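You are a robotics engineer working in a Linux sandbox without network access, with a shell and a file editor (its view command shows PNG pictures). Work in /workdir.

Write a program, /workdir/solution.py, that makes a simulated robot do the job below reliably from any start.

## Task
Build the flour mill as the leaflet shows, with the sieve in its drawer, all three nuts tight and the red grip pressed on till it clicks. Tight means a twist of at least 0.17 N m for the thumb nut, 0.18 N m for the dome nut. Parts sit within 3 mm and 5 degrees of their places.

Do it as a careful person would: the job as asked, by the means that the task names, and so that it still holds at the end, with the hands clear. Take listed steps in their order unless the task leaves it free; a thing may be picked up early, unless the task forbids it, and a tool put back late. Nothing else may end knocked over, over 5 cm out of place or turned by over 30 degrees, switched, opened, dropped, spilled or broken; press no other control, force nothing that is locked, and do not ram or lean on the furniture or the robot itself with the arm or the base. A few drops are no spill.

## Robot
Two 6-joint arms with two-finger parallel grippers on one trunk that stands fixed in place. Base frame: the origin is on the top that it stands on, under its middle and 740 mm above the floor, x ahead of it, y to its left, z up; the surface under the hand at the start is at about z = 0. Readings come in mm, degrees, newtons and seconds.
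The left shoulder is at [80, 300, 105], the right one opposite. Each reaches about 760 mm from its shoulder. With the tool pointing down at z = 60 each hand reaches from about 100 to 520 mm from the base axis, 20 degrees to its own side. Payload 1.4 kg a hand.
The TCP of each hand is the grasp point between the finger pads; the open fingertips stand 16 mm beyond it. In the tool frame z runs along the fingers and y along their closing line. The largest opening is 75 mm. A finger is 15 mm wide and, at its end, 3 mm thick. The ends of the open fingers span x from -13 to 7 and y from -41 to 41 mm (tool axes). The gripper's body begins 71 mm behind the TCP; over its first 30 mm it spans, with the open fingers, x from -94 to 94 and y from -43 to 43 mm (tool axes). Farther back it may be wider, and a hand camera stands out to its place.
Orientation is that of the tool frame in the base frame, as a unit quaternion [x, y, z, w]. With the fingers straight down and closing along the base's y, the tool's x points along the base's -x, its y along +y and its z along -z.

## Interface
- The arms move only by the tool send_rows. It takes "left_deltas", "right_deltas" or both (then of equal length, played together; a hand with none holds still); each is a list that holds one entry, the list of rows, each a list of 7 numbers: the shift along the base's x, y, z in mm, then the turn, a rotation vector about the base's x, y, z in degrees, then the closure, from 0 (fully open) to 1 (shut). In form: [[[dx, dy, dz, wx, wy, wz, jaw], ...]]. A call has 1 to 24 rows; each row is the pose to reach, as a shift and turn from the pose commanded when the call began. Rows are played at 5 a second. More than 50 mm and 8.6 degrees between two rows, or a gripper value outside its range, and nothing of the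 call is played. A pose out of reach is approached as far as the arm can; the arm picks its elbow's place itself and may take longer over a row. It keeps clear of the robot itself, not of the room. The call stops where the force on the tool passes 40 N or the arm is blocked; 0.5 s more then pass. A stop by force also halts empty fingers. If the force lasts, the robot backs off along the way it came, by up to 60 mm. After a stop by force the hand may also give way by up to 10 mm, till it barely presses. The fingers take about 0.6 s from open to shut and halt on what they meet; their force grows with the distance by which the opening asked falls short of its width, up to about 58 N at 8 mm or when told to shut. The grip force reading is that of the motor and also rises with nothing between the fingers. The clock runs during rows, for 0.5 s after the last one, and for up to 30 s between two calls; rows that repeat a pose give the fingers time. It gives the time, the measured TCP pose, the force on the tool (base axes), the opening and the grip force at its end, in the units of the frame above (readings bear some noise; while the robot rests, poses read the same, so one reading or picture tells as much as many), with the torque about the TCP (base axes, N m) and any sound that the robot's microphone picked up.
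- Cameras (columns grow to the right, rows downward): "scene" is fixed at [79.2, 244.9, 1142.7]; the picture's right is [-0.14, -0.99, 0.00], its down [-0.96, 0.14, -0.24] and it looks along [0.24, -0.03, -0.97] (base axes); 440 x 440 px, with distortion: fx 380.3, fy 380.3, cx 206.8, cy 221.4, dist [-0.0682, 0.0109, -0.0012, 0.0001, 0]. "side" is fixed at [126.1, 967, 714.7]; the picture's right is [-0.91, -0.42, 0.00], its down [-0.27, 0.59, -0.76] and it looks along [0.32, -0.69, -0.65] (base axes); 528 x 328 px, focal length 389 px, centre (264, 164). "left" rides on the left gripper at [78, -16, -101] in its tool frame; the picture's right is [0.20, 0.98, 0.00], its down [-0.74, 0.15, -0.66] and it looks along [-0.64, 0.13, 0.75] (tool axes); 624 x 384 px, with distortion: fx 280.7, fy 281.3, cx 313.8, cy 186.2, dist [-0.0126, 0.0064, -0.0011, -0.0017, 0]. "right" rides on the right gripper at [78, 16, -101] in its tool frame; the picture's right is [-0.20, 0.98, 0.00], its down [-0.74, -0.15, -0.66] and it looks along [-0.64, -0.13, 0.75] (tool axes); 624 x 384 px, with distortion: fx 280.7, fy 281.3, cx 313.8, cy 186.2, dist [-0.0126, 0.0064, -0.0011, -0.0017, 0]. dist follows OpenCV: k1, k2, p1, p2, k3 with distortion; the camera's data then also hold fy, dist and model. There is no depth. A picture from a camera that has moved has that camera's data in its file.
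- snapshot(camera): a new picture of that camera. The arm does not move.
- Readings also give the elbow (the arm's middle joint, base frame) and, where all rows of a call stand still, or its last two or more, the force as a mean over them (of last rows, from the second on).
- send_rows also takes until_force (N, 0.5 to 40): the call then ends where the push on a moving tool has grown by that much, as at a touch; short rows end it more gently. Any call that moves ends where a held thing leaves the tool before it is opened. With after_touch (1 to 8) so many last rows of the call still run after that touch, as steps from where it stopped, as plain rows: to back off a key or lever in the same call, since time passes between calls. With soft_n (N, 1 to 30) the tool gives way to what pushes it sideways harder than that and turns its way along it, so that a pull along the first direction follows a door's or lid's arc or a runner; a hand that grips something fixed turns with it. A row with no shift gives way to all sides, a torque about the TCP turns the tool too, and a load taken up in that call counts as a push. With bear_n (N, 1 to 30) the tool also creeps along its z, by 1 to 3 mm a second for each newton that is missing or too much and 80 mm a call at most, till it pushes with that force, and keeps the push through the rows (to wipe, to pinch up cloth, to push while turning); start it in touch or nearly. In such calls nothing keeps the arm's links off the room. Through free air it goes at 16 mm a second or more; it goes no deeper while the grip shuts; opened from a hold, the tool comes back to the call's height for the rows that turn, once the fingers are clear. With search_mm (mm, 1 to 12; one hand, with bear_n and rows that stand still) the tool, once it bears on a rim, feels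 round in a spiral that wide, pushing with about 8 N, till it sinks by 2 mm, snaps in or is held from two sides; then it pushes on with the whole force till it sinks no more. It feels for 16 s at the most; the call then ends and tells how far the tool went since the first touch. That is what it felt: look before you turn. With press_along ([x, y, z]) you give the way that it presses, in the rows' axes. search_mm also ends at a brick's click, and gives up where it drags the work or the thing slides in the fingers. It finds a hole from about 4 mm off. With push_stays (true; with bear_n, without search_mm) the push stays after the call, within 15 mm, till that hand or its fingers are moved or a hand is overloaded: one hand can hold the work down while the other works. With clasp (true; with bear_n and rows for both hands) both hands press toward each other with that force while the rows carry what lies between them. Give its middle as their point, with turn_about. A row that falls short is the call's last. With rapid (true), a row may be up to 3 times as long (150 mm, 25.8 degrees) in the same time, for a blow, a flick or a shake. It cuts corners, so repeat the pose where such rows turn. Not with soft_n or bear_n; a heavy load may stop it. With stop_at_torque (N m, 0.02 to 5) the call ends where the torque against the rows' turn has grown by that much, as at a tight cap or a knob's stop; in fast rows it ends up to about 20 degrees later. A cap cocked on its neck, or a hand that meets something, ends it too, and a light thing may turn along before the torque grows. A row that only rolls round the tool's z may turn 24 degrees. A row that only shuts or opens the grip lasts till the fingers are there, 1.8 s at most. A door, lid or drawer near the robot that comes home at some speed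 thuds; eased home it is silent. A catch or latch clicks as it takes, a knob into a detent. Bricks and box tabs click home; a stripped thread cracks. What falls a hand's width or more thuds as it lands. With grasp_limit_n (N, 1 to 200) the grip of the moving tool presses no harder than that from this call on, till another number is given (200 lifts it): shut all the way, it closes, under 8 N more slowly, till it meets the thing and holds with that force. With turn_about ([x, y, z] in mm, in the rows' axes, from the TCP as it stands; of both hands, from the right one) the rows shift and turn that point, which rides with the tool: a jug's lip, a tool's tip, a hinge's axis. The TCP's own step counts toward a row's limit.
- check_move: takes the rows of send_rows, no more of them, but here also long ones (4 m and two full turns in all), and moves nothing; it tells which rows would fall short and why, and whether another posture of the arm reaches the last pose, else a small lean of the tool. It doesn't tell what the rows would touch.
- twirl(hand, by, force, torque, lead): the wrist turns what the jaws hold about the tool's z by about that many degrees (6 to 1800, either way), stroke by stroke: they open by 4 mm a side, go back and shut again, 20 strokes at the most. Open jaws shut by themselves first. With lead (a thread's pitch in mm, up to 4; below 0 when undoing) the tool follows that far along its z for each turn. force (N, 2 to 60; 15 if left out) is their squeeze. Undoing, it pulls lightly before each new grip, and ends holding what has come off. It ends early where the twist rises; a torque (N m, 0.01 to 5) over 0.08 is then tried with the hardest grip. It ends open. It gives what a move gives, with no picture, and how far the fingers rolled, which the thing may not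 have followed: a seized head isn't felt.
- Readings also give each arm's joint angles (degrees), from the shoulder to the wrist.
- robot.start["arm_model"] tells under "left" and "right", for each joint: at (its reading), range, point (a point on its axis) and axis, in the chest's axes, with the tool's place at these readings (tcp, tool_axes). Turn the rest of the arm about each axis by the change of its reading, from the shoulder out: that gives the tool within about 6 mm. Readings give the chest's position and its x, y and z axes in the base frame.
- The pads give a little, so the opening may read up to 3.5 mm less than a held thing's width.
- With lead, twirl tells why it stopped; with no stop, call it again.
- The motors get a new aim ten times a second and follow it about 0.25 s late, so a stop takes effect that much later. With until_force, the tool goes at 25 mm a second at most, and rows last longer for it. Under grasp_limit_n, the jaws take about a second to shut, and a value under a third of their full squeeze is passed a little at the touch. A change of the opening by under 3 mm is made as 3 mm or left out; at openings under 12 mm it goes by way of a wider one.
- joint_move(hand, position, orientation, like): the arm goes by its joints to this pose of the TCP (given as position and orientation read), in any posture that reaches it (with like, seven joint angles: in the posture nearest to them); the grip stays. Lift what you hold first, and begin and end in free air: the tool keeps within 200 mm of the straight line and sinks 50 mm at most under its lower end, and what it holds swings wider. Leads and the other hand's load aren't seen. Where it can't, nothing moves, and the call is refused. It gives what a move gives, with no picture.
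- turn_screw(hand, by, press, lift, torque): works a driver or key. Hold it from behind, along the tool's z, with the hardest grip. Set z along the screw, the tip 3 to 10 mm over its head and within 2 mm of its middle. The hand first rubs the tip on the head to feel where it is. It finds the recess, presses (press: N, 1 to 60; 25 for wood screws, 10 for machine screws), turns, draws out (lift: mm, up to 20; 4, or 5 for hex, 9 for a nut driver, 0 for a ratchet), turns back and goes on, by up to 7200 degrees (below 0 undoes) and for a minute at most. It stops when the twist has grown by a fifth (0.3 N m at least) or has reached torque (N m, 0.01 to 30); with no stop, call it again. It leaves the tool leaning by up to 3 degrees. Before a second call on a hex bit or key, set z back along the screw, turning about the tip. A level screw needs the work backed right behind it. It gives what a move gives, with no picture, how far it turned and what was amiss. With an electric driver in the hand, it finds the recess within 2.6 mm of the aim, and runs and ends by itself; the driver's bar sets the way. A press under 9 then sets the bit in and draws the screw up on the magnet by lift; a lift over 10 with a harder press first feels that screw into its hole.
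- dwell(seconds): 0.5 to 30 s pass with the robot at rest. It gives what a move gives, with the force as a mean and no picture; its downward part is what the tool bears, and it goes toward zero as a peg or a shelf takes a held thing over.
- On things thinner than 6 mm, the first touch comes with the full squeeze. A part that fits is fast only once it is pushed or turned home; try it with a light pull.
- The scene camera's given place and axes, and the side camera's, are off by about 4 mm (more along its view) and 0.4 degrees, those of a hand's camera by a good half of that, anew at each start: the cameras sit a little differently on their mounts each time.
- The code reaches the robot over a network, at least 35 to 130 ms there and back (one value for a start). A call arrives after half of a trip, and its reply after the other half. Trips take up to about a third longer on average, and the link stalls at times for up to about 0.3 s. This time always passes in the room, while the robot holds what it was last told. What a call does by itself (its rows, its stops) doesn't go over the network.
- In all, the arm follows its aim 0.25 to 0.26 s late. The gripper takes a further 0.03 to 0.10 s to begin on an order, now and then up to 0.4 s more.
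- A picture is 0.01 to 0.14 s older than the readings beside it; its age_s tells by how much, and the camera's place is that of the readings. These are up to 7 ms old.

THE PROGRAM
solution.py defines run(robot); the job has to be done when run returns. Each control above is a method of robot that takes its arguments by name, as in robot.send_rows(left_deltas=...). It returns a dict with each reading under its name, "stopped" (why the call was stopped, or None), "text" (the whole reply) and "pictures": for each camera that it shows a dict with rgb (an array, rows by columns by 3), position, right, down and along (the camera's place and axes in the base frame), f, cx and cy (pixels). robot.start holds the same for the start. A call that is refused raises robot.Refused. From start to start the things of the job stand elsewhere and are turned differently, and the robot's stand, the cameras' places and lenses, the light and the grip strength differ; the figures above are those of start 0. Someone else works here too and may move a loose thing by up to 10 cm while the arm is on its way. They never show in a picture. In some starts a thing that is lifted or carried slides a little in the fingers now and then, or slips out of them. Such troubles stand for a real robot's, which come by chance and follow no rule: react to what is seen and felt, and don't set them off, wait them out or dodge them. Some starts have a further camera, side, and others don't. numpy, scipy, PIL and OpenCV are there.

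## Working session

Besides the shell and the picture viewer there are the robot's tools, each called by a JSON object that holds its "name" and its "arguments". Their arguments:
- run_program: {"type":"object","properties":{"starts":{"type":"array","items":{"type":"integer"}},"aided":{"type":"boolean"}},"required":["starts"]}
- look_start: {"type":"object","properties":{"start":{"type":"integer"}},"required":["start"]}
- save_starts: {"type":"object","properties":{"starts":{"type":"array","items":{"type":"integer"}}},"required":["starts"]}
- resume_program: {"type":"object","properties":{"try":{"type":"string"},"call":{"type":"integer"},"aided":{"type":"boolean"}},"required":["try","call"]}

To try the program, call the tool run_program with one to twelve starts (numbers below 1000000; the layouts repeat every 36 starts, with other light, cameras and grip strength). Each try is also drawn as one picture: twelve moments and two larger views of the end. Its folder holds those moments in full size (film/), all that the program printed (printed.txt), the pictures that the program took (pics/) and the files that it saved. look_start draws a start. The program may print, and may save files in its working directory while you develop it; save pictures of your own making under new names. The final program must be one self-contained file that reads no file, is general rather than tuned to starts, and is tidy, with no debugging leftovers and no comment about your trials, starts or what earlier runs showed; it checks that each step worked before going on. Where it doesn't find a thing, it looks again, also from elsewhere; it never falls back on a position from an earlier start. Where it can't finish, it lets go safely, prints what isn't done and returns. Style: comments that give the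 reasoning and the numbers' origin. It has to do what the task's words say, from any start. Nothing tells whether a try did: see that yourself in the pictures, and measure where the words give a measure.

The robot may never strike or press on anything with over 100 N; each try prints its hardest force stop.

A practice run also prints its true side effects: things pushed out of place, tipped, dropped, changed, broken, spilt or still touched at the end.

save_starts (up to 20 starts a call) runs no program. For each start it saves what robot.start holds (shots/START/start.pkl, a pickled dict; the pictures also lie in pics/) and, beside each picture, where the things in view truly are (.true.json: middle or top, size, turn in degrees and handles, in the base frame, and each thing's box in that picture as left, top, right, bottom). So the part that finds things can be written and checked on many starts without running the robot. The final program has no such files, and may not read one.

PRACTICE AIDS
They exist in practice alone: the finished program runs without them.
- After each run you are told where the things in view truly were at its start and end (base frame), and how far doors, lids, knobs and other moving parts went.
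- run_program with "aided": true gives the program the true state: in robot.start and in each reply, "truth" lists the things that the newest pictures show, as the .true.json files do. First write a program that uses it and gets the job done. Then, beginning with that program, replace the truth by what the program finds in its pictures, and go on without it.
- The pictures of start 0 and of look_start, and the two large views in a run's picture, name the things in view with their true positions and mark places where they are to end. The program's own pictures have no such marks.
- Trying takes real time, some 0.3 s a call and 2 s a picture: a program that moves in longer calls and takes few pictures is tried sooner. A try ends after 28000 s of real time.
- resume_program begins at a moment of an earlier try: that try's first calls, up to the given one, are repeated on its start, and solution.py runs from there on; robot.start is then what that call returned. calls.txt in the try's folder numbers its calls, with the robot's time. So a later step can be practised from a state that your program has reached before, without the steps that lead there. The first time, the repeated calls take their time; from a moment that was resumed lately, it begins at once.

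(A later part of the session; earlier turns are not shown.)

```bash
cd /workdir; cat src/p50_arm.py src/p55_clear.py src/p60_world.py
```

```text
# ----------------------------------------------------------------------------
# Moving an arm. Poses here are true poses as far as the belief knows them;
# they are turned into the robot's own terms only when rows are sent.
# ----------------------------------------------------------------------------


class Trouble(Exception):
    """A step did not work; it may be tried again."""


class Lost(Trouble):
    """A thing is not where it was believed to be."""

    def __init__(self, thing, how="is not where it was"):
        super().__init__(f"the {thing.kind} {how}")
        self.thing = thing


STIFFNESS = np.radians([80, 80, 80, 10, 10, 10])  # N m a degree, from pressing on the table
WEIGHTS = {"ring": 2.7, "drawer": 1.7, "crank": 1.2, "hopper": 1.0, "shaft": 1.0}  # N, as the arm feels them
SLACK = np.array([0.6, 0.6, 0.6, 0.17, 0.17, 0.17])  # what the arm's error model leaves unexplained


def lookout(azimuth, roll):
    """Joint readings with the hand 225 mm up and drawn in, from where its camera overlooks the table."""
    return np.array([azimuth, -8, 88, 85, 0, roll], float)


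PARKED = {"left": lookout(70, -100), "right": lookout(-60, 100)}


def straining(q, point, force):
    """Joint aims so far beyond q that a point of the tool, if it is stopped, bears with just this force.
    Aiming along the force instead would push sideways too, as the wrist gives more than the arm."""
    tool, points, axes = linkage(q)
    torques = np.cross(axes, carry(tool, point) - points) @ force / 1000
    return np.clip(q + torques / STIFFNESS, JOINT_LOW, JOINT_HIGH)


def read_pose(reply, side):
    return pose(reply[side + "_position"], Rotation.from_quat(reply[side + "_orientation"]).as_matrix())


class Arm:
    def __init__(self, world, side):
        self.world, self.side, belief = world, side, world.belief
        start = world.robot.start
        self.origin = pose(ARM_BASE[side])
        self.aim = self.read = read_pose(start, side)  # commanded and measured pose, in the robot's terms
        self.base = Frame(belief, None, self.origin, [5, 5, 5, 1, 1, 0.3])
        self.joints = Joints(belief, self.base)
        self.joints.set(solve_joints(inverse(self.origin) @ self.read))
        self.tool = Frame(belief, self.joints, np.eye(4), SLACK)
        self.mount = inverse(self.read) @ Picture(start["pictures"][side]).reported
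        self.eye = Frame(belief, self.tool, self.mount, [1.4, 1.4, 3.2, 0.2, 0.2, 0.2])
        self.opening = self.width = float(start[side + "_gripper_width"])  # asked and measured
        self.force, self.torque = np.zeros(3), np.zeros(3)
        self.held, self.clasp = None, 0.0  # the thing in the fingers and their width on it

    @property
    def pose(self):
        return self.tool.pose

    def note(self, read):
        """Take in a new reading. The farther the arm went, the less the old slack tells of the new."""
        q = solve_joints(inverse(self.origin) @ read)
        if q is None:
            return
        way = norm(q - self.joints.read)
        self.read = read
        self.joints.set(q)
        if way > 0.1:
            keep, cov, rows = math.exp(-way / 20), self.world.belief.cov, self.tool.rows
            cov[rows, :] *= keep
            cov[:, rows] *= keep
            self.tool.local = nudged(np.eye(4), keep * difference(self.tool.local, np.eye(4)))
            self.tool.loosen(SLACK * math.sqrt(1 - keep * keep))
            self.joints.loosen([0.004 * math.sqrt(way)] * 6 + [0] * 6)

    def joints_for(self, T):
        """The joint readings at which the tool truly stands at T; None where it can't."""
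        q = solve_joints(inverse(self.base.pose) @ T @ inverse(self.tool.local))
        return None if q is None else 2 * q - self.joints.truly(q - self.joints.errors[:6]) - self.joints.errors[:6]

    def load(self):
        return [(body_of(t.kind), inverse(self.pose) @ t.pose) for t in self.world.things if t.rides_on(self.tool)]

    def keeps_level(self):
        return len(self.load()) > 1

    def radial(self, place):
        return bearing(place - self.origin[:3, 3])

    def command(self, q):
        return self.origin @ linkage(q)[0]

    def rows(self, aims, openings):
        return [[*(T[:3, 3] - self.aim[:3, 3]).tolist(), *turn_vector(T[:3, :3] @ self.aim[:3, :3].T).tolist(),
                 float(np.clip(1 - opening / FULL_OPENING, 0, 1))] for T, opening in zip(aims, openings)]

    def send(self, aims, openings=None, **options):
        """Play rows; returns why they stopped early, if they did."""
        openings = openings or [self.opening] * len(aims)
        for i in range(0, len(aims), 24):
            part = slice(i, i + 24)
            reply = self.world.call("send_rows", **{self.side + "_deltas": [self.rows(aims[part], openings[part])]},
                                    **options)
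            stopped = reply["stopped"] or next((key for key in reply if "out of reach" in key), None)
            self.aim, self.opening = aims[part][-1], openings[part][-1]
            if stopped:
                self.aim = self.read  # a stop sets the robot's command to where the tool is
            if self.held and self.opening == 0 and self.width < self.clasp - max(1.0, self.clasp / 3):
                thing, self.held = self.held, None
                thing.hand_to(None)
                thing.known = False
                raise Lost(thing, "has slipped out of the fingers")
            if stopped:
                return stopped
        return None

    def grip(self, opening, **options):
        self.send([self.aim], [opening], **options)
        return self.width

    def release(self, play):
        """Open by so much a side. First the strain is taken off the arm, or the freed hand would spring."""
        self.held = None
        self.glide(self.read, 6)
        self.grip(opened(self.width, play))

    def follow(self, corners, step=30.0, turn=6.0):
        """Go through these joint readings, straight between them in joint space."""
        q, aims = solve_joints(inverse(self.origin) @ self.aim), []
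        for goal in corners:
            probe = [self.command(q + (goal - q) * t) for t in np.linspace(0, 1, 9)]
            moves = np.array([difference(b, a) for a, b in zip(probe, probe[1:])])
            n = int(8.3 * max(norm(moves[:, :3], axis=1).max() / step, norm(moves[:, 3:], axis=1).max() / turn)) + 1
            aims += [self.command(q + (goal - q) * k / n) for k in range(1, n + 1)]
            q = goal
        # Half a step at each end, so that the soft arm neither jerks nor swings on.
        if len(aims) > 1:
            aims = [between(self.aim, aims[0], 0.4), *aims[:-1], between(aims[-2], aims[-1], 0.7), aims[-1]]
        return self.send(aims + aims[-1:])

    def go(self, goal):
        """To these joint readings, round whatever is in the way."""
        pace = (30, 6) if self.held else (45, 8)
        stopped = self.follow(map(self.laden, Space(self).route(goal, self.world.random)), *pace)
        if stopped:
            raise Trouble(f"the {self.side} arm was stopped on its way: {stopped}")

    def travel(self, T):
        self.go(self.reachable(T))

    def park(self):
        if norm(self.joints.read - PARKED[self.side]) > 8:
            self.go(PARKED[self.side])

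    def reachable(self, T):
        q = self.joints_for(T)
        if joint_room(q) < 0.3:
            raise Trouble("out of reach")
        return q

    def aim_for(self, T):
        return self.command(self.reachable(T))

    def laden(self, q):
        """The joint aims that bring the arm to q in spite of its load's weight."""
        if not self.held:
            return q
        middle = carry(self.held.local, body_of(self.held.kind).middle)
        return straining(q, middle, UP * WEIGHTS.get(self.held.kind, 0.0))

    def strain(self):
        """How far the command lies beyond the tool, but for what the load's weight explains."""
        return (self.aim - self.command(self.laden(self.joints.read)))[:3, 3]

    def line_to(self, aim, step, start=None):
        start = self.aim if start is None else start
        move = difference(aim, start)
        n = int(max(norm(move[:3]) / step, norm(move[3:]) / 4.0)) + 1
        return [between(start, aim, k / n) for k in range(1, n + 1)]

    def move(self, T, step=15.0, **options):
        """Straight to the true pose T."""
        return self.glide(self.command(self.laden(self.reachable(T))), step, **options)

    def withdraw(self, height):
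        """Up from where the fingers are; at the end of the arm's reach also back along them."""
        back = -unit(self.pose[:3, 2] * (1, 1, 0))
        for share, slope in itertools.product((1.0, 0.6, 0.3), (0.0, 0.4, 1.0)):
            T = shifted(self.pose, (UP + back * slope) * height * share)
            if joint_room(self.joints_for(T)) > 0.5:
                return self.move(T)
        return None

    def push(self, T, step=15.0, **options):
        """Move the command by as much as the tool is short of T, keeping the lag that friction gives."""
        want = self.aim_for(T)
        aim = pose(self.aim[:3, 3] + want[:3, 3] - self.read[:3, 3],
                   want[:3, :3] @ self.read[:3, :3].T @ self.aim[:3, :3])
        return self.glide(aim, step, **options)

    def pressing(self, aim, point, force):
        q = solve_joints(inverse(self.origin) @ aim)
        if q is None:
            raise Trouble("out of reach")
        return self.command(straining(q, point, force))

    def glide(self, aim, step, **options):
        aims = self.line_to(aim, step)
        return self.send(aims + aims[-1:], **options)


def between(T0, T1, t):
    return nudged(T0, difference(T1, T0) * t)
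# ----------------------------------------------------------------------------
# Keeping clear of things.
# ----------------------------------------------------------------------------


class Body:
    """Solids with points on their edges, for measuring the gap to another body."""

    def __init__(self, solids, gap=6.0):
        self.solids = [s for s in solids if s.reach > 0 and s.colour]
        self.points = skin(self.solids, gap)
        self.middle = (self.points.min(0) + self.points.max(0)) / 2
        self.reach = norm(self.points - self.middle, axis=1).max()

    def distance(self, points, enough):
        """The least distance of the points from this body, or `enough` if it is more."""
        points = points[np.square(points - self.middle).sum(1) < (self.reach + enough) ** 2]
        for solid in self.solids if len(points) else ():
            near = points[np.square(points - solid.middle).sum(1) < (solid.reach + max(enough, 0)) ** 2]
            if len(near):
                enough = min(enough, solid.distance(near).min())
        return enough

    def gap(self, T, other, other_T, enough):
        D = inverse(T) @ other_T
        if norm(carry(D, other.middle) - self.middle) > self.reach + other.reach + enough:
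            return enough
        enough = self.distance(carry(D, other.points), enough)
        return other.distance(carry(inverse(D), self.points), enough)


@functools.lru_cache(maxsize=None)
def body_of(kind):
    return Body(SHAPES[kind])


@functools.lru_cache(maxsize=None)
def fingers_body(opening):
    return Body([Hull(c, "hand") for side in (-1, 1) for c in finger_corners(side, opening)], 8.0)


# The rails, the motor on the roll axis and the camera on its boom, as the other hand's camera shows them.
PALM = Body([box(-94, 10, -45, 45, -100, -62, "hand"), tube(32, 0, -170, -100, "hand", (-44, 0)),
             box(0, 75, -30, 30, -135, -108, "hand"), box(68, 100, -35, 35, -135, -95, "hand")], 12.0)
LINK_RADIUS = 42.0


def link_points(base, q, first=1):
    """Points along the middles of an arm's links."""
    points = carry(base, linkage(q)[1][first:5])
    return np.vstack([a + np.outer(np.linspace(0, 1, int(norm(b - a) / 25) + 2), b - a)
                      for a, b in zip(points, points[1:])])


class Space:
    """What one arm has to keep clear of, as things stand now; if `alone`, with the other arm parked."""

    def __init__(self, arm, without=(), more=(), alone=False):
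        world = arm.world
        self.arm, self.base = arm, arm.base.pose
        self.bodies = [(body_of(t.kind), t.pose) for t in world.things
                       if t.known and t not in without and not any(map(t.rides_on, [arm.tool, *without]))]
        other = world.other(arm)
        q = other.joints.truly(PARKED[other.side] if alone else other.joints.read)
        T = other.base.pose @ linkage(q)[0]
        self.bodies += [*world.obstacles, *world.clutter, *more, (PALM, T), (fingers_body(round(other.width)), T)]
        self.links = link_points(other.base.pose, q, 0)
        self.middles = np.array([carry(T, body.middle) for body, T in self.bodies])
        self.reaches = np.array([body.reach for body, _ in self.bodies])

    def gap_of(self, body, T, enough):
        near = norm(self.middles - carry(T, body.middle), axis=1) < self.reaches + body.reach + enough
        for i in np.flatnonzero(near):
            enough = body.gap(T, *self.bodies[i], enough)
        return enough

    def gap(self, q, opening, load=(), enough=15.0, tips=True):
        """The least gap at these joint readings. `load` lists (body, pose in the tool's frame).
        Without `tips` the fingers and the load may be at the table."""
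        q = self.arm.joints.truly(q)
        T = self.base @ linkage(q)[0]
        links = link_points(self.base, q)
        for body, at in [(PALM, T), (fingers_body(round(opening)), T)] + [(b, T @ G) for b, G in load]:
            if tips or body is PALM:
                enough = min(enough, carry(at, body.points)[:, 2].min())
            # The palm is allowed 4 mm less, as the big joints' errors act on it by a long lever.
            enough = self.gap_of(body, at, enough + 4) - 4 if body is PALM else self.gap_of(body, at, enough)
        own = np.vstack([self.base[:3, 3] - np.outer((0, 35, 70), UP), links[:9]])
        hand = carry(T, PALM.points[::5])
        enough = min(enough, cdist(hand, np.vstack([own, self.links])).min() - LINK_RADIUS - 10,
                     cdist(links, self.links).min() - 2 * LINK_RADIUS - 10)
        near = cdist(self.middles, links).min(1) < self.reaches + LINK_RADIUS + enough
        for i in np.flatnonzero(near):
            body, at = self.bodies[i]
            enough = body.distance(carry(inverse(at), links), enough + LINK_RADIUS) - LINK_RADIUS
        return enough

    def free_between(self, q0, q1, margin, opening, load):
        """Is the straight way in joint space clear? The wider a gap, the longer the next stride."""
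        speed = np.abs(q1 - q0) @ np.radians([560, 560, 420, 260, 210, 150])  # bounds any point's way
        t = 0.0
        while t < 1:
            gap = self.gap(q0 + t * (q1 - q0), opening, load, 60.0)
            if gap < margin:
                return False
            t += max(10.0, 1.5 * (gap - margin)) / max(speed, 1.0)
        return True

    def route(self, goal, random):
        """Joint readings to go through to the goal: straight if it is near, else over the top."""
        arm = self.arm
        opening, load, start = arm.width, arm.load(), arm.joints.read
        gaps = [self.gap(q, opening, load, 16.0) for q in (start, goal)]
        if gaps[1] < 0:
            raise Trouble("no room for the hand")

        def raised(q, height, inward=0.0):
            T = self.base @ linkage(q)[0]
            out = heading(arm.radial(T[:3, 3]))
            T = shifted(T, UP * height - out * inward)
            for lean in (0, 8, 16, 24, 32, 44)[:3 if arm.keeps_level() else 6]:  # leaning out reaches higher
                high = arm.joints_for(turned(T, np.cross(out, UP) * lean, T[:3, 3]))
                if joint_room(high) > 2:
                    return high
            return None

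        @functools.lru_cache(maxsize=None)
        def free(a, b, margin):
            for end, gap in zip((start, goal), gaps):
                if tuple(end) in (a, b):  # a leg can't be any clearer than its ends
                    margin = min(margin, gap - 2)
            return self.free_between(np.array(a), np.array(b), margin, opening, load)

        ends = [(self.base @ linkage(q)[0])[:3, 3] for q in (start, goal)]
        ways = [[raised(q, max(0, level - end[2]), inward) for q, end in zip((start, goal), ends)]
                for inward in (0, 60) for level in (130, 170, 210, 250, 290, 320)]
        if norm(ends[1] - ends[0]) < 120 or min(end[2] for end in ends) > 100:
            ways.insert(0, [])
        for margin in (14.0, 8.0, 4.0, 1.5):
            for t in random.uniform(0.2, 0.8, 50):
                ways.append([raised(start, random.uniform(10, 200), random.uniform(-40, 100)),
                             raised(start + t * (goal - start), random.uniform(40, 260), random.uniform(-40, 160)),
                             raised(goal, random.uniform(10, 200), random.uniform(-40, 100))])
            for way in ways:
                way = [start] + [q for q in way if q is not None] + [goal]
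                legs = [(tuple(a), tuple(b)) for a, b in zip(way, way[1:])]
                if all(free(*leg, margin) for leg in legs[:1] + legs[:0:-1]):
                    return way[1:]
        raise Trouble("no clear way")
# ----------------------------------------------------------------------------
# The world as the program knows it, and how pictures improve that.
# ----------------------------------------------------------------------------

KIT = ["leaflet", "leaflet", "case", "drawer", "sieve", "rack", "shaft", "pillar", "pillar", "cone", "ring",
       "hopper", "bridge", "thumb nut", "thumb nut", "bush", "spacer", "crank", "dome nut", "grip"]
TALL = ("shaft", "pillar")

# The robot's own fixed parts, as the scene camera shows them: the mast, and the arms' feet and plates.
STAND = [tube(56, 0, 0, 70, "robot"), tube(36, 0, 70, 700, "robot"),
         *(tube(42, 0, 0, 105, "robot", (60, y)) for y in (-300, 300)),
         *(box(24, 98, y - 103, y + 103, 0, 8, "robot") for y in (-300, 300))]
# The hands keep out of the space behind the left arm, where a counter stands, and off the back wall.
ROOM = [box(-300, -20, 380, 900, 0, 400, "room"), box(695, 750, -800, 800, 0, 600, "room")]


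def pose_spread(shifts, turns, about):
    """Nudges of one sigma each, as columns, with the turns taken about a point."""
    return adjoint(pose(about)) @ np.diag([*shifts, *turns])


def lying(kind, shift, turn):
    """The spread of a thing that lies flat on the table."""
    return np.array([shift, shift, 0.05, 0.05, 0.05, 0 if kind in ROUND else turn])


class World:
    def __init__(self, robot):
        self.robot, self.belief = robot, Belief()
        self.random = np.random.default_rng(0)
        self.things = [Thing(self.belief, kind) for kind in KIT]
        racked = [self.the("shaft"), *self.all("pillar")]
        for thing, (_, y) in zip(racked, RACKED):
            thing.put(self.the("rack"), pose((0, y, RACK_FLOOR)), [0.8, 0.8, 0.5, 1, 1, 0])
        self.obstacles = [(Body([solid], 14.0), np.eye(4)) for solid in STAND[:2] + STAND[4:] + ROOM]
        self.arms = {side: Arm(self, side) for side in ARM_BASE}
        self.builder, self.helper = self.arms["left"], self.arms["right"]
        self.overhead = Frame(self.belief, None, Picture(robot.start["pictures"]["scene"]).reported,
                              [4, 4, 8, 0.5, 0.5, 0.5])
        self.tones, self.seen, self.heard = {}, {}, ""
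        self.clutter, self.field = [], None  # strange things, and the part of the table that the kit lay on

    def all(self, kind):
        return [thing for thing in self.things if thing.kind == kind]

    def the(self, kind):
        return self.all(kind)[0]

    def other(self, arm):
        return next(a for a in self.arms.values() if a is not arm)

    def holder(self, thing):
        return next((arm for arm in self.arms.values() if arm.held is thing), None)

    def call(self, name, **arguments):
        try:
            reply = getattr(self.robot, name)(**arguments)
        except self.robot.Refused as refusal:
            raise Trouble(f"{name} was refused: {refusal}") from None
        self.heard += str(reply.get("heard") or "")
        for side, arm in self.arms.items():
            if side + "_position" in reply:
                arm.note(read_pose(reply, side))
                arm.width = float(reply[side + "_gripper_width"])
                arm.force = np.array(reply.get(side + "_mean force", reply[side + "_wrist_force"]), float)
                arm.torque = np.array(reply[side + "_ft_torque"], float)
        return reply

    def hiders(self, but=None):
        """All that may stand between a camera and a thing."""
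        bodies = [(t.solids, t.pose) for t in self.things if t.known and t is not but]
        return bodies + [(hand_solids(round(arm.width, 1)), arm.pose) for arm in self.arms.values()]

    def balance(self, picture, camera, eye):
        """Cameras differ in brightness and colour cast, so colours are judged against the table's."""
        pixels = np.stack(np.meshgrid(*(np.arange(4, n, 12) for n in picture.size)), -1).reshape(-1, 2)
        rays = picture.rays(pixels) @ eye[:3, :3].T
        x, y, _ = (eye[:3, 3] - rays * (eye[2, 3] / np.minimum(rays[:, 2:], -1e-6))).T
        bare = (x > 0) & (x < 500) & (np.abs(y) < 500)
        bare[bare] = cast(self.hiders(), eye[:3, 3], rays[bare])[1] < 0
        if bare.sum() > 60 or camera not in self.tones and bare.any():
            self.tones[camera] = np.median(picture.tone[pixels[bare, 1], pixels[bare, 0]], axis=0)
        picture.table = self.tones.get(camera, np.median(picture.tone, axis=(0, 1)))

    def snapshot(self, arm=None):
        """A picture from an arm's camera, or else from the scene camera."""
        camera = arm.side if arm else "scene"
        picture = Picture(self.call("snapshot", camera=camera)["pictures"][camera])
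        if arm:
            arm.note(picture.reported @ inverse(arm.mount))  # given to more digits than the reading
        self.balance(picture, camera, (arm.eye if arm else self.overhead).pose)
        return picture

    def set_mount(self, arm, picture):
        """The fingers are at a known place in the tool's frame: they show how the camera sits."""
        link = self.belief.link(arm.tool, arm.eye)
        found = fit(picture, arm.eye.pose, hand_solids(round(arm.width, 1)), arm.pose, [],
                    link @ self.belief.cov @ link.T, self.random)
        if found and found.edge > 0.4:
            self.belief.learn(link, found.weight, found.pull)

    def doubt(self, thing):
        """The covariance of what may have happened to a thing unseen: a slide between the fingers,
        a nudge on the table, or a part not being quite down."""
        if self.holder(thing):
            slide = adjoint(inverse(thing.local)) @ pose_spread((3, 0.3, 3), (0.5, 5, 0.5), (0, 0, FINGER_TIP - 4))
            return slide @ slide.T + np.diag(np.square([0, 0, 10 if thing.kind in TALL else 2, 0, 0, 0]))
        return np.diag(np.square([0.5, 0.5, 4, 2, 2, 0] if thing.parent else lying(thing.kind, 6, 5)))

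    def measure(self, picture, eye, thing, wary=False):
        """Fit one thing to a picture and learn from it. True if it was seen, False if it is not
        where it should be, None if it is out of view. When wary, a wider search is made as well."""
        link = self.belief.link(thing, eye)
        cov = link @ self.belief.cov @ link.T
        scene = picture, eye.pose, thing.solids, thing.pose, self.hiders(thing)
        found = fit(*scene, cov, self.random)
        if found is None or found.count < 20:
            return None
        if wary:
            doubt = self.doubt(thing)
            wide = fit(*scene, cov + doubt, self.random)
            if wide and wide.good and wide.count > 0.5 * found.count and wide.score > found.score + 0.06:
                self.belief.cov[thing.rows, thing.rows] += doubt
                found = wide
        self.log_fit(picture, eye, thing, found, wary and found is wide)
        if found.good:
            self.belief.learn(link, found.weight, found.pull)
        return found.good

    def log_fit(self, *details):
        pass

    def look(self, arm, *wanted, extra=2):
        """Take a picture with a hand's camera and measure the wanted things, after the `extra` others
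        that show largest, which steady the estimate. Tells whether all the wanted ones were seen."""
        picture = self.snapshot(arm)
        eye = inverse(arm.eye.pose)
        sizes = {}
        for thing in self.things:
            body = body_of(thing.kind)
            middle = carry(eye @ thing.pose, body.middle)
            near = 0 < middle[2] < 420 and picture.inside(picture.project(middle))
            if thing in wanted or near and thing.known and thing.kind != "leaflet":
                sizes[thing] = body.reach / norm(middle) * (1.0 if thing.solids[0].colour in TONES else 0.2)
        order = sorted(sizes, key=sizes.get, reverse=True)
        spare = [thing for thing in order if thing not in wanted][extra:]
        self.seen = {thing: self.measure(picture, arm.eye, thing, thing in wanted[:1] or thing in wanted and thing.parent)
                     for thing in order if thing not in spare}
        return all(self.seen[thing] for thing in wanted)
```

```bash
cd /workdir; cat src/p70_handle.py src/p75_fetch.py
```

```text
# ----------------------------------------------------------------------------
# Taking hold of things and carrying them.
# ----------------------------------------------------------------------------

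# A hold: where the fingertips go in the thing's frame, which way the fingers lean, the width between
# them, and the least, best and greatest lean. The arm reaches the top of the mill only with the hand
# leaning outward, and a part keeps the lean it was picked with; the camera would meet the table
# beyond some 40 degrees.
Hold = collections.namedtuple("Hold", "point yaws width leans")
HOLDS = {
    # The case is turned by its green seat, with a rod passing between the fingers.
    "case": [Hold((0, 0, 75.0), (-24, -12, 0, 12, 24, 156, 168, 180, 192, 204), 69.4, (20, 20, 20))],
    # The inner finger goes into the sieve and clamps its wall to the drawer's front.
    "drawer": [Hold((0, -65.5, 34), (0, 180), 13.0, (-10, 5, 35))],
    "sieve": [Hold((x, 0, 10), (90, -90), 2.0, (0, 15, 45)) for x in (-42.5, 42.5)]
    + [Hold((0, y, 10), (0, 180), 2.0, (0, 15, 45)) for y in (-51.5, 51.5)],
    "shaft": [Hold((0, 0, 66), (0,), 11.4, (15, 25, 55))],
    "cone": [Hold((0, 0, 1.8), (0,), 35.4, (10, 35, 45))],
    "ring": [Hold((0, 0, 19), (0,), 60.0, (10, 45, 50))],
    "hopper": [Hold((0, y, 36), (0,), 3.5, (10, 30, 45)) for y in (-42.3, 42.3)],
    "pillar": [Hold((0, 0, 57), (0,), 17.0, (10, 30, 45))],
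    "bridge": [Hold((0, 0, 1.8), (0, 180), 30.0, (10, 35, 40))],
    "thumb nut": [Hold((0, 0, 2.2), (0,), 24.0, (10, 30, 40))],
    "bush": [Hold((0, 0, 9), (0,), 28.0, (10, 30, 40))],
    "spacer": [Hold((0, 0, 1.8), (0,), 26.0, (10, 30, 40))],
    "crank": [Hold((0, 0, 1.8), (0, 180, -25, 25, 155, 205), 24.0, (10, 35, 40)),
              Hold((CRANK_PIN_X, 0, 12.0), range(0, 360, 30), 8.0, (10, 30, 45))],
    "dome nut": [Hold((0, 0, 2.5), (0,), 25.0, (10, 35, 40))],
    "grip": [Hold((0, 0, 20), (0,), 31.6, (10, 35, 45))],
}
Grasp = collections.namedtuple("Grasp", "pose width cost")  # the tool's pose in the thing's frame


def leaning(point, yaw, lean):
    """The tool's pose with the fingers leaning toward `yaw` and their lowest corner at the point's
    height, set back so that the point's plumb line runs well inside their faces."""
    axes = rz(yaw) @ ry(-lean) @ FINGERS_DOWN
    back = float(np.clip(FINGER_FRONT - lean / 8, 2.8, FINGER_FRONT))
    corners = np.array([(FINGER_FRONT, 0, FINGER_TIP), (-7, 0, FINGER_TIP - 1)]) @ axes.T
    return pose(point - heading(yaw) * back - np.r_[corners[0, :2], corners[:, 2].min()], axes)


def grasps(kind):
    return [Grasp(leaning(hold.point, yaw, lean), hold.width, abs(lean - hold.leans[1]) / 10)
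            for hold in HOLDS[kind] for yaw in hold.yaws for lean in range(hold.leans[0], hold.leans[2] + 1, 5)]


def spins(kind):
    """The turns about its axis that leave a thing looking the same."""
    return range(0, 360, 15) if kind in ROUND else (0, 180) if kind in ("bridge", "sieve") else (0,)


def spun(angle):
    return upright(0, 0, 0, angle)


def lifted(T, height):
    return shifted(T, UP * height)


def opened(width, play):
    return min(FULL_OPENING, width + 2 * play)


def joint_cost(arm, poses):
    """0 for poses that the arm takes with ease, more near the ends of its joints, infinite beyond."""
    qs = [arm.joints_for(T) for T in poses]
    room = min(joint_room(q) for q in qs)
    if room < 3:
        return math.inf, qs
    return max(0, 12 - room) / 4 + (abs(qs[0][5]) + abs(qs[0][4])) / 90, qs


def gap_cost(gap):
    return math.inf if gap < 2.5 else max(0.0, 12 - gap) ** 2 / 20


def cheapest(choices, extra):
    """Of (cost, choice) pairs the one that is cheapest with extra(choice) added, which is slow to find."""
    best = (math.inf, None)
    for cost, choice in sorted(choices, key=lambda item: item[0]):
        if cost >= best[0]:
            break
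        cost += extra(choice)
        if cost < best[0]:
            best = (cost, choice)
    return best


PICK_HEIGHTS = (0, 15, 35)


def plan_pick(space, kind, T, grasp):
    """The cost of taking a thing at T with this grasp, and the spin at which that is."""
    choices = []
    for spin in (spins(kind) if kind in ROUND else (0,)):
        cost, qs = joint_cost(space.arm, [lifted(T @ spun(spin) @ grasp.pose, h) for h in PICK_HEIGHTS])
        choices.append((cost, (spin, qs)))
    opening = opened(grasp.width, 8)
    cost, choice = cheapest(choices, lambda c: gap_cost(min(space.gap(q, opening, tips=False) for q in c[1])))
    return cost, choice and choice[0]


def settle(arm, goal, point, sideways, up=1.0, tries=6):
    """Bring a point of the tool to where it is at the goal pose. The joints stick and then slip by
    about a millimetre, so this takes a few pushes."""
    lag = (arm.aim - arm.read)[:3, 3]
    for attempt in range(tries):
        if norm((arm.aim - arm.read)[:3, 3] - lag) > 7:  # more than friction explains: something is in the way
            break
        miss = carry(goal, point) - carry(arm.pose, point)
        askew = norm(difference(goal, arm.pose)[3:])
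        landed = attempt > 1 and -2 < miss[2] < 0  # the fingertips may be on the table already
        if norm(miss[:2]) < sideways and (abs(miss[2]) < up or landed) and askew < 1.5:
            return True
        # Small turns are left alone: correcting them would set more joints slipping.
        arm.push(goal if askew > 1.0 else shifted(arm.pose, miss * (1.0 if attempt < 3 else 0.7)))
    return False


def reach_for(arm, thing, grasp, spin, heights):
    """Bring the open fingers down round a thing, measuring it from above and again from each of the heights."""
    def goal(height=0.0):
        return lifted(thing.pose @ spun(spin) @ grasp.pose, height)

    world = arm.world
    arm.grip(opened(grasp.width, 8))
    space, qs = Space(arm), {height: arm.joints_for(goal(height)) for height in (60, 48)}
    top = next((h for h, q in qs.items() if joint_room(q) > 3 and space.gap(q, arm.width) > 6), PICK_HEIGHTS[-1])
    arm.travel(goal(top))
    if not world.look(arm, thing):
        arm.move(goal(top - 10))
        # A thing that the search has found at the same place again is there, though it shows badly.
        if not world.look(arm, thing) and not thing.misses(thing.place):
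            raise Lost(thing)
    for height in heights:
        if arm.move(goal(height), step=10, until_force=14):
            raise Trouble(f"the fingers met something over the {thing.kind}")
        world.look(arm, thing, extra=1)
    settle(arm, goal(), (FINGER_FRONT, 0, FINGER_TIP), 1.2, 0.7)


def shut_on(arm, thing, grasp, spin=0):
    width = arm.grip(0)
    if abs(width - grasp.width + 1) > min(4, grasp.width * 0.6 + 1) or width < grasp.width / 2:
        arm.grip(opened(grasp.width, 8))
        raise Lost(thing, "is not between the fingers")
    thing.local = thing.local @ spun(spin)
    thing.hand_to(arm.tool)
    arm.held, arm.clasp = thing, width


def take_hold(arm, thing, grasp, spin):
    arm.world.other(arm).park()
    reach_for(arm, thing, grasp, spin, (22, 3))
    shut_on(arm, thing, grasp, spin)
    centre_in_fingers(arm, thing, grasp)
    arm.world.look(arm, thing, extra=0)


def pick(arm, thing, grasp, spin):
    """Take a thing up from where it stands, and see how it then hangs in the fingers."""
    take_hold(arm, thing, grasp, spin)
    arm.move(lifted(arm.pose, 30), step=10)
    for _ in range(3):
        thing.loosen([0.3, 0.3, 0.3, 1.0, 1.0, 0.5])
        arm.world.look(arm, thing, extra=0)
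        if thing.place[2] > 25:
            return
        arm.withdraw(36 - thing.place[2])


def centre_in_fingers(arm, thing, grasp):
    """Shutting moves the thing to the middle between the fingers and squares it to their faces."""
    belief = thing.belief
    to_thing = adjoint(inverse(thing.local))
    free = to_thing @ np.diag([0.3, 4.0, 0.3, 3.0, 0.5, 3.0])
    belief.cov[thing.rows, thing.rows] += free @ free.T
    link = adjoint(thing.local) @ belief.link(thing, arm.tool)
    miss = difference(inverse(thing.local @ grasp.pose), np.eye(4))
    weight = np.diag(np.array([0, 1 / 0.3, 0, 1 / 0.6, 0, 0 if thing.kind in ROUND else 1 / 0.8]) ** 2)
    if thing.kind in ROUND:  # only its axis is squared, which leans in the tool's frame
        about = np.r_[0, 0, 0, np.cross(thing.local[:3, 2], (0, 1, 0))]
        weight[3, 3] = 0
        weight += np.outer(about, about) / 0.6 ** 2
    belief.learn(link, weight, weight @ miss)


def put_down(arm, thing, T):
    """Stand the held thing on the table at T."""
    world = arm.world

    def goal(height):
        return lifted(T @ inverse(thing.local), height)

    arm.travel(goal(30))
    world.look(arm, thing)
    arm.move(goal(4), step=8)
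    arm.push(goal(0), step=3)
    arm.glide(lifted(arm.aim, -5), 3)
    place, yaw = thing.place, yaw_of(thing.pose)
    arm.release(7)
    thing.put(None, upright(*place[:2], 0, yaw), lying(thing.kind, 2, 3))
    arm.withdraw(45)
    if not world.look(arm, thing):
        raise Lost(thing, "does not stand where it was put")
# ----------------------------------------------------------------------------
# Getting a part into a hand, by way of a free spot if need be.
# ----------------------------------------------------------------------------


def best_pick(space, kind, T, choices):
    """Of (cost, grasp, ...) choices the cheapest for taking a thing at T: its cost, spin and the choice."""
    found = {}

    def extra(n):
        cost, found[n] = plan_pick(space, kind, T, choices[n][1])
        return cost

    cost, n = cheapest([(choice[0], n) for n, choice in enumerate(choices)], extra)
    return (cost, None, None) if n is None else (cost, found[n], choices[n])


def reach_cost(arm, kind, T, grasp):
    """What the joints alone say of a grasp on a thing at T, with a round thing facing the arm."""
    if kind in ROUND:
        T = pose(T[:3, 3], rz(arm.radial(T[:3, 3])))
    return joint_cost(arm, [T @ grasp.pose, lifted(T @ grasp.pose, PICK_HEIGHTS[-1])])[0]


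def free_spots(world, thing, reserved):
    """(cost, pose), best first, for places where the thing would stand well clear of all else. They
    lie where the kit lay, so they are on the table for sure."""
    body, spots = body_of(thing.kind), []
    space = Space(world.builder, [thing], reserved, alone=True)
    for x, y in itertools.product(range(130, 510, 20), range(-400, 620, 20)):
        far = [norm((x, y) - arm.origin[:2, 3]) for arm in (world.builder, world.helper)]
        if min(far) < 185 or far[0] > 570:
            continue
        for yaw in (0,) if thing.kind in ROUND else range(0, 360, 30):
            T = upright(x, y, 0, yaw) @ pose(-body.middle * (1, 1, 0))
            if (carry(T, body.points[::5])[:, :2] @ world.field[:, :2].T + world.field[:, 2]).max() < 5:
                gap = space.gap_of(body, T, 45.0)
                if gap < -body.reach / 3:
                    break
                if gap > 12:
                    spots.append(((45 - gap) / 8 + abs(far[0] - 330) / 100, T))
    return sorted(spots, key=lambda spot: spot[0])


def best_spot(world, thing, carriers, wanted, reserved):
    """Where to put a thing, and by which of the (cost, arm, grasp, ...) carriers, so that the building
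    arm can then take it by one of the wanted grasps. Failing that, any spot is a step on the way."""
    kind, builder, choices = thing.kind, world.builder, []
    spaces = {arm: Space(arm, [thing], alone=True) for arm in world.arms.values()}
    for cost, T in free_spots(world, thing, reserved):
        carrying = sorted((c[0] + reach_cost(c[1], kind, T, c[2]), n) for n, c in enumerate(carriers))
        if carrying[0][0] < math.inf:
            taking = min([40] + [g.cost + reach_cost(builder, kind, T, g) for g in wanted])
            choices += [(cost + more + taking, cost, T, carriers[n]) for more, n in carrying[:3] if more < math.inf]
        if sum(choice[0] < 30 for choice in choices) > 300:
            break
    best = (math.inf, None, None)
    for n, (least, cost, T, carrier) in enumerate(sorted(choices, key=lambda choice: choice[0])[:400]):
        if best[0] < least + n / 10:  # the longer the search, the more it settles for
            break
        putting, spin = plan_pick(spaces[carrier[1]], kind, T, carrier[2])
        cost += carrier[0] + putting
        if cost < best[0]:
            cost += min(40, best_pick(spaces[builder], kind, T, [(g.cost, g) for g in wanted])[0])
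            best = (cost, T @ spun(spin), carrier) if cost < best[0] else best
    if best[1] is None:
        raise Trouble(f"no free spot for the {kind}")
    world.note("spot", kind, best[2][1].side, best[1][:2, 3], round(yaw_of(best[1])), round(best[0], 1))
    return best[1:]


def relay(world, thing, wanted, reserved=()):
    """Move a thing to a free spot, with either arm."""
    carriers = []
    for arm in world.arms.values():
        space, choices = Space(arm, [thing], alone=True), [(g.cost / 2, g) for g in grasps(thing.kind)]
        for _ in range(4):
            cost, spin, choice = best_pick(space, thing.kind, thing.pose, choices)
            if choice:
                carriers.append((cost + 2 * (arm is not world.builder), arm, choice[1], spin))
                # The next ones should differ, so that they serve at other spots.
                choices = [c for c in choices if norm(difference(c[1].pose, choice[1].pose)) > 12]
    if not carriers:
        raise Trouble(f"neither hand gets at the {thing.kind}")
    T, (_, arm, grasp, spin) = best_spot(world, thing, carriers, wanted, reserved)
    pick(arm, thing, grasp, spin)
    put_down(arm, thing, T)


def grasp_of(arm):
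    """The grasp that an arm truly has on what it holds."""
    return Grasp(inverse(arm.held.local), arm.clasp, 0)


def set_aside(arm):
    thing = arm.held
    put_down(arm, thing, best_spot(arm.world, thing, [(0, arm, grasp_of(arm))], [], ())[0])


def ways_to_take(world, thing, plan):
    """The cheapest way to take a thing by a grasp that also serves at its goal, as (cost, arm, spin,
    grasp), and the grasps that would serve the building arm. plan(space, grasp) tells that cost."""
    ways, wanted = [], []
    for arm in (world.builder, world.helper):
        space = Space(arm, [thing], alone=True)
        choices = [(g.cost + plan(space, g), g) for g in grasps(thing.kind)]
        cost, spin, choice = best_pick(space, thing.kind, thing.pose, choices)
        ways.append((cost + 2 * (arm is not world.builder), arm, spin, choice and choice[1]))
        if arm is world.builder:
            wanted = [g._replace(cost=cost) for cost, g in sorted(choices, key=lambda c: c[0])[:8] if cost < math.inf]
    return min(ways, key=lambda way: way[0]), wanted


def fetch(world, thing, plan):
    """Get a thing into a hand, by a grasp that also serves at its goal. Returns that arm."""
    arm = world.holder(thing)
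    if arm and plan(Space(arm, [thing]), grasp_of(arm)) < math.inf:
        return arm
    if arm:
        set_aside(arm)
    for relays in range(3):
        (cost, arm, spin, grasp), wanted = ways_to_take(world, thing, plan)
        world.note("way", thing.kind, round(cost, 1), arm.side, grasp and round(180 - lean_of(grasp.pose)), [round(g.cost, 1) for g in wanted[:1]])
        # A grasp that is very cramped where the thing lies is worse than moving the thing once.
        if cost < (wanted[0].cost + 12 if wanted and not relays else math.inf):
            pick(arm, thing, grasp, spin)
            return arm
        if not wanted:
            break
        relay(world, thing, wanted)
    raise Trouble(f"no grasp takes the {thing.kind} to its place")
```

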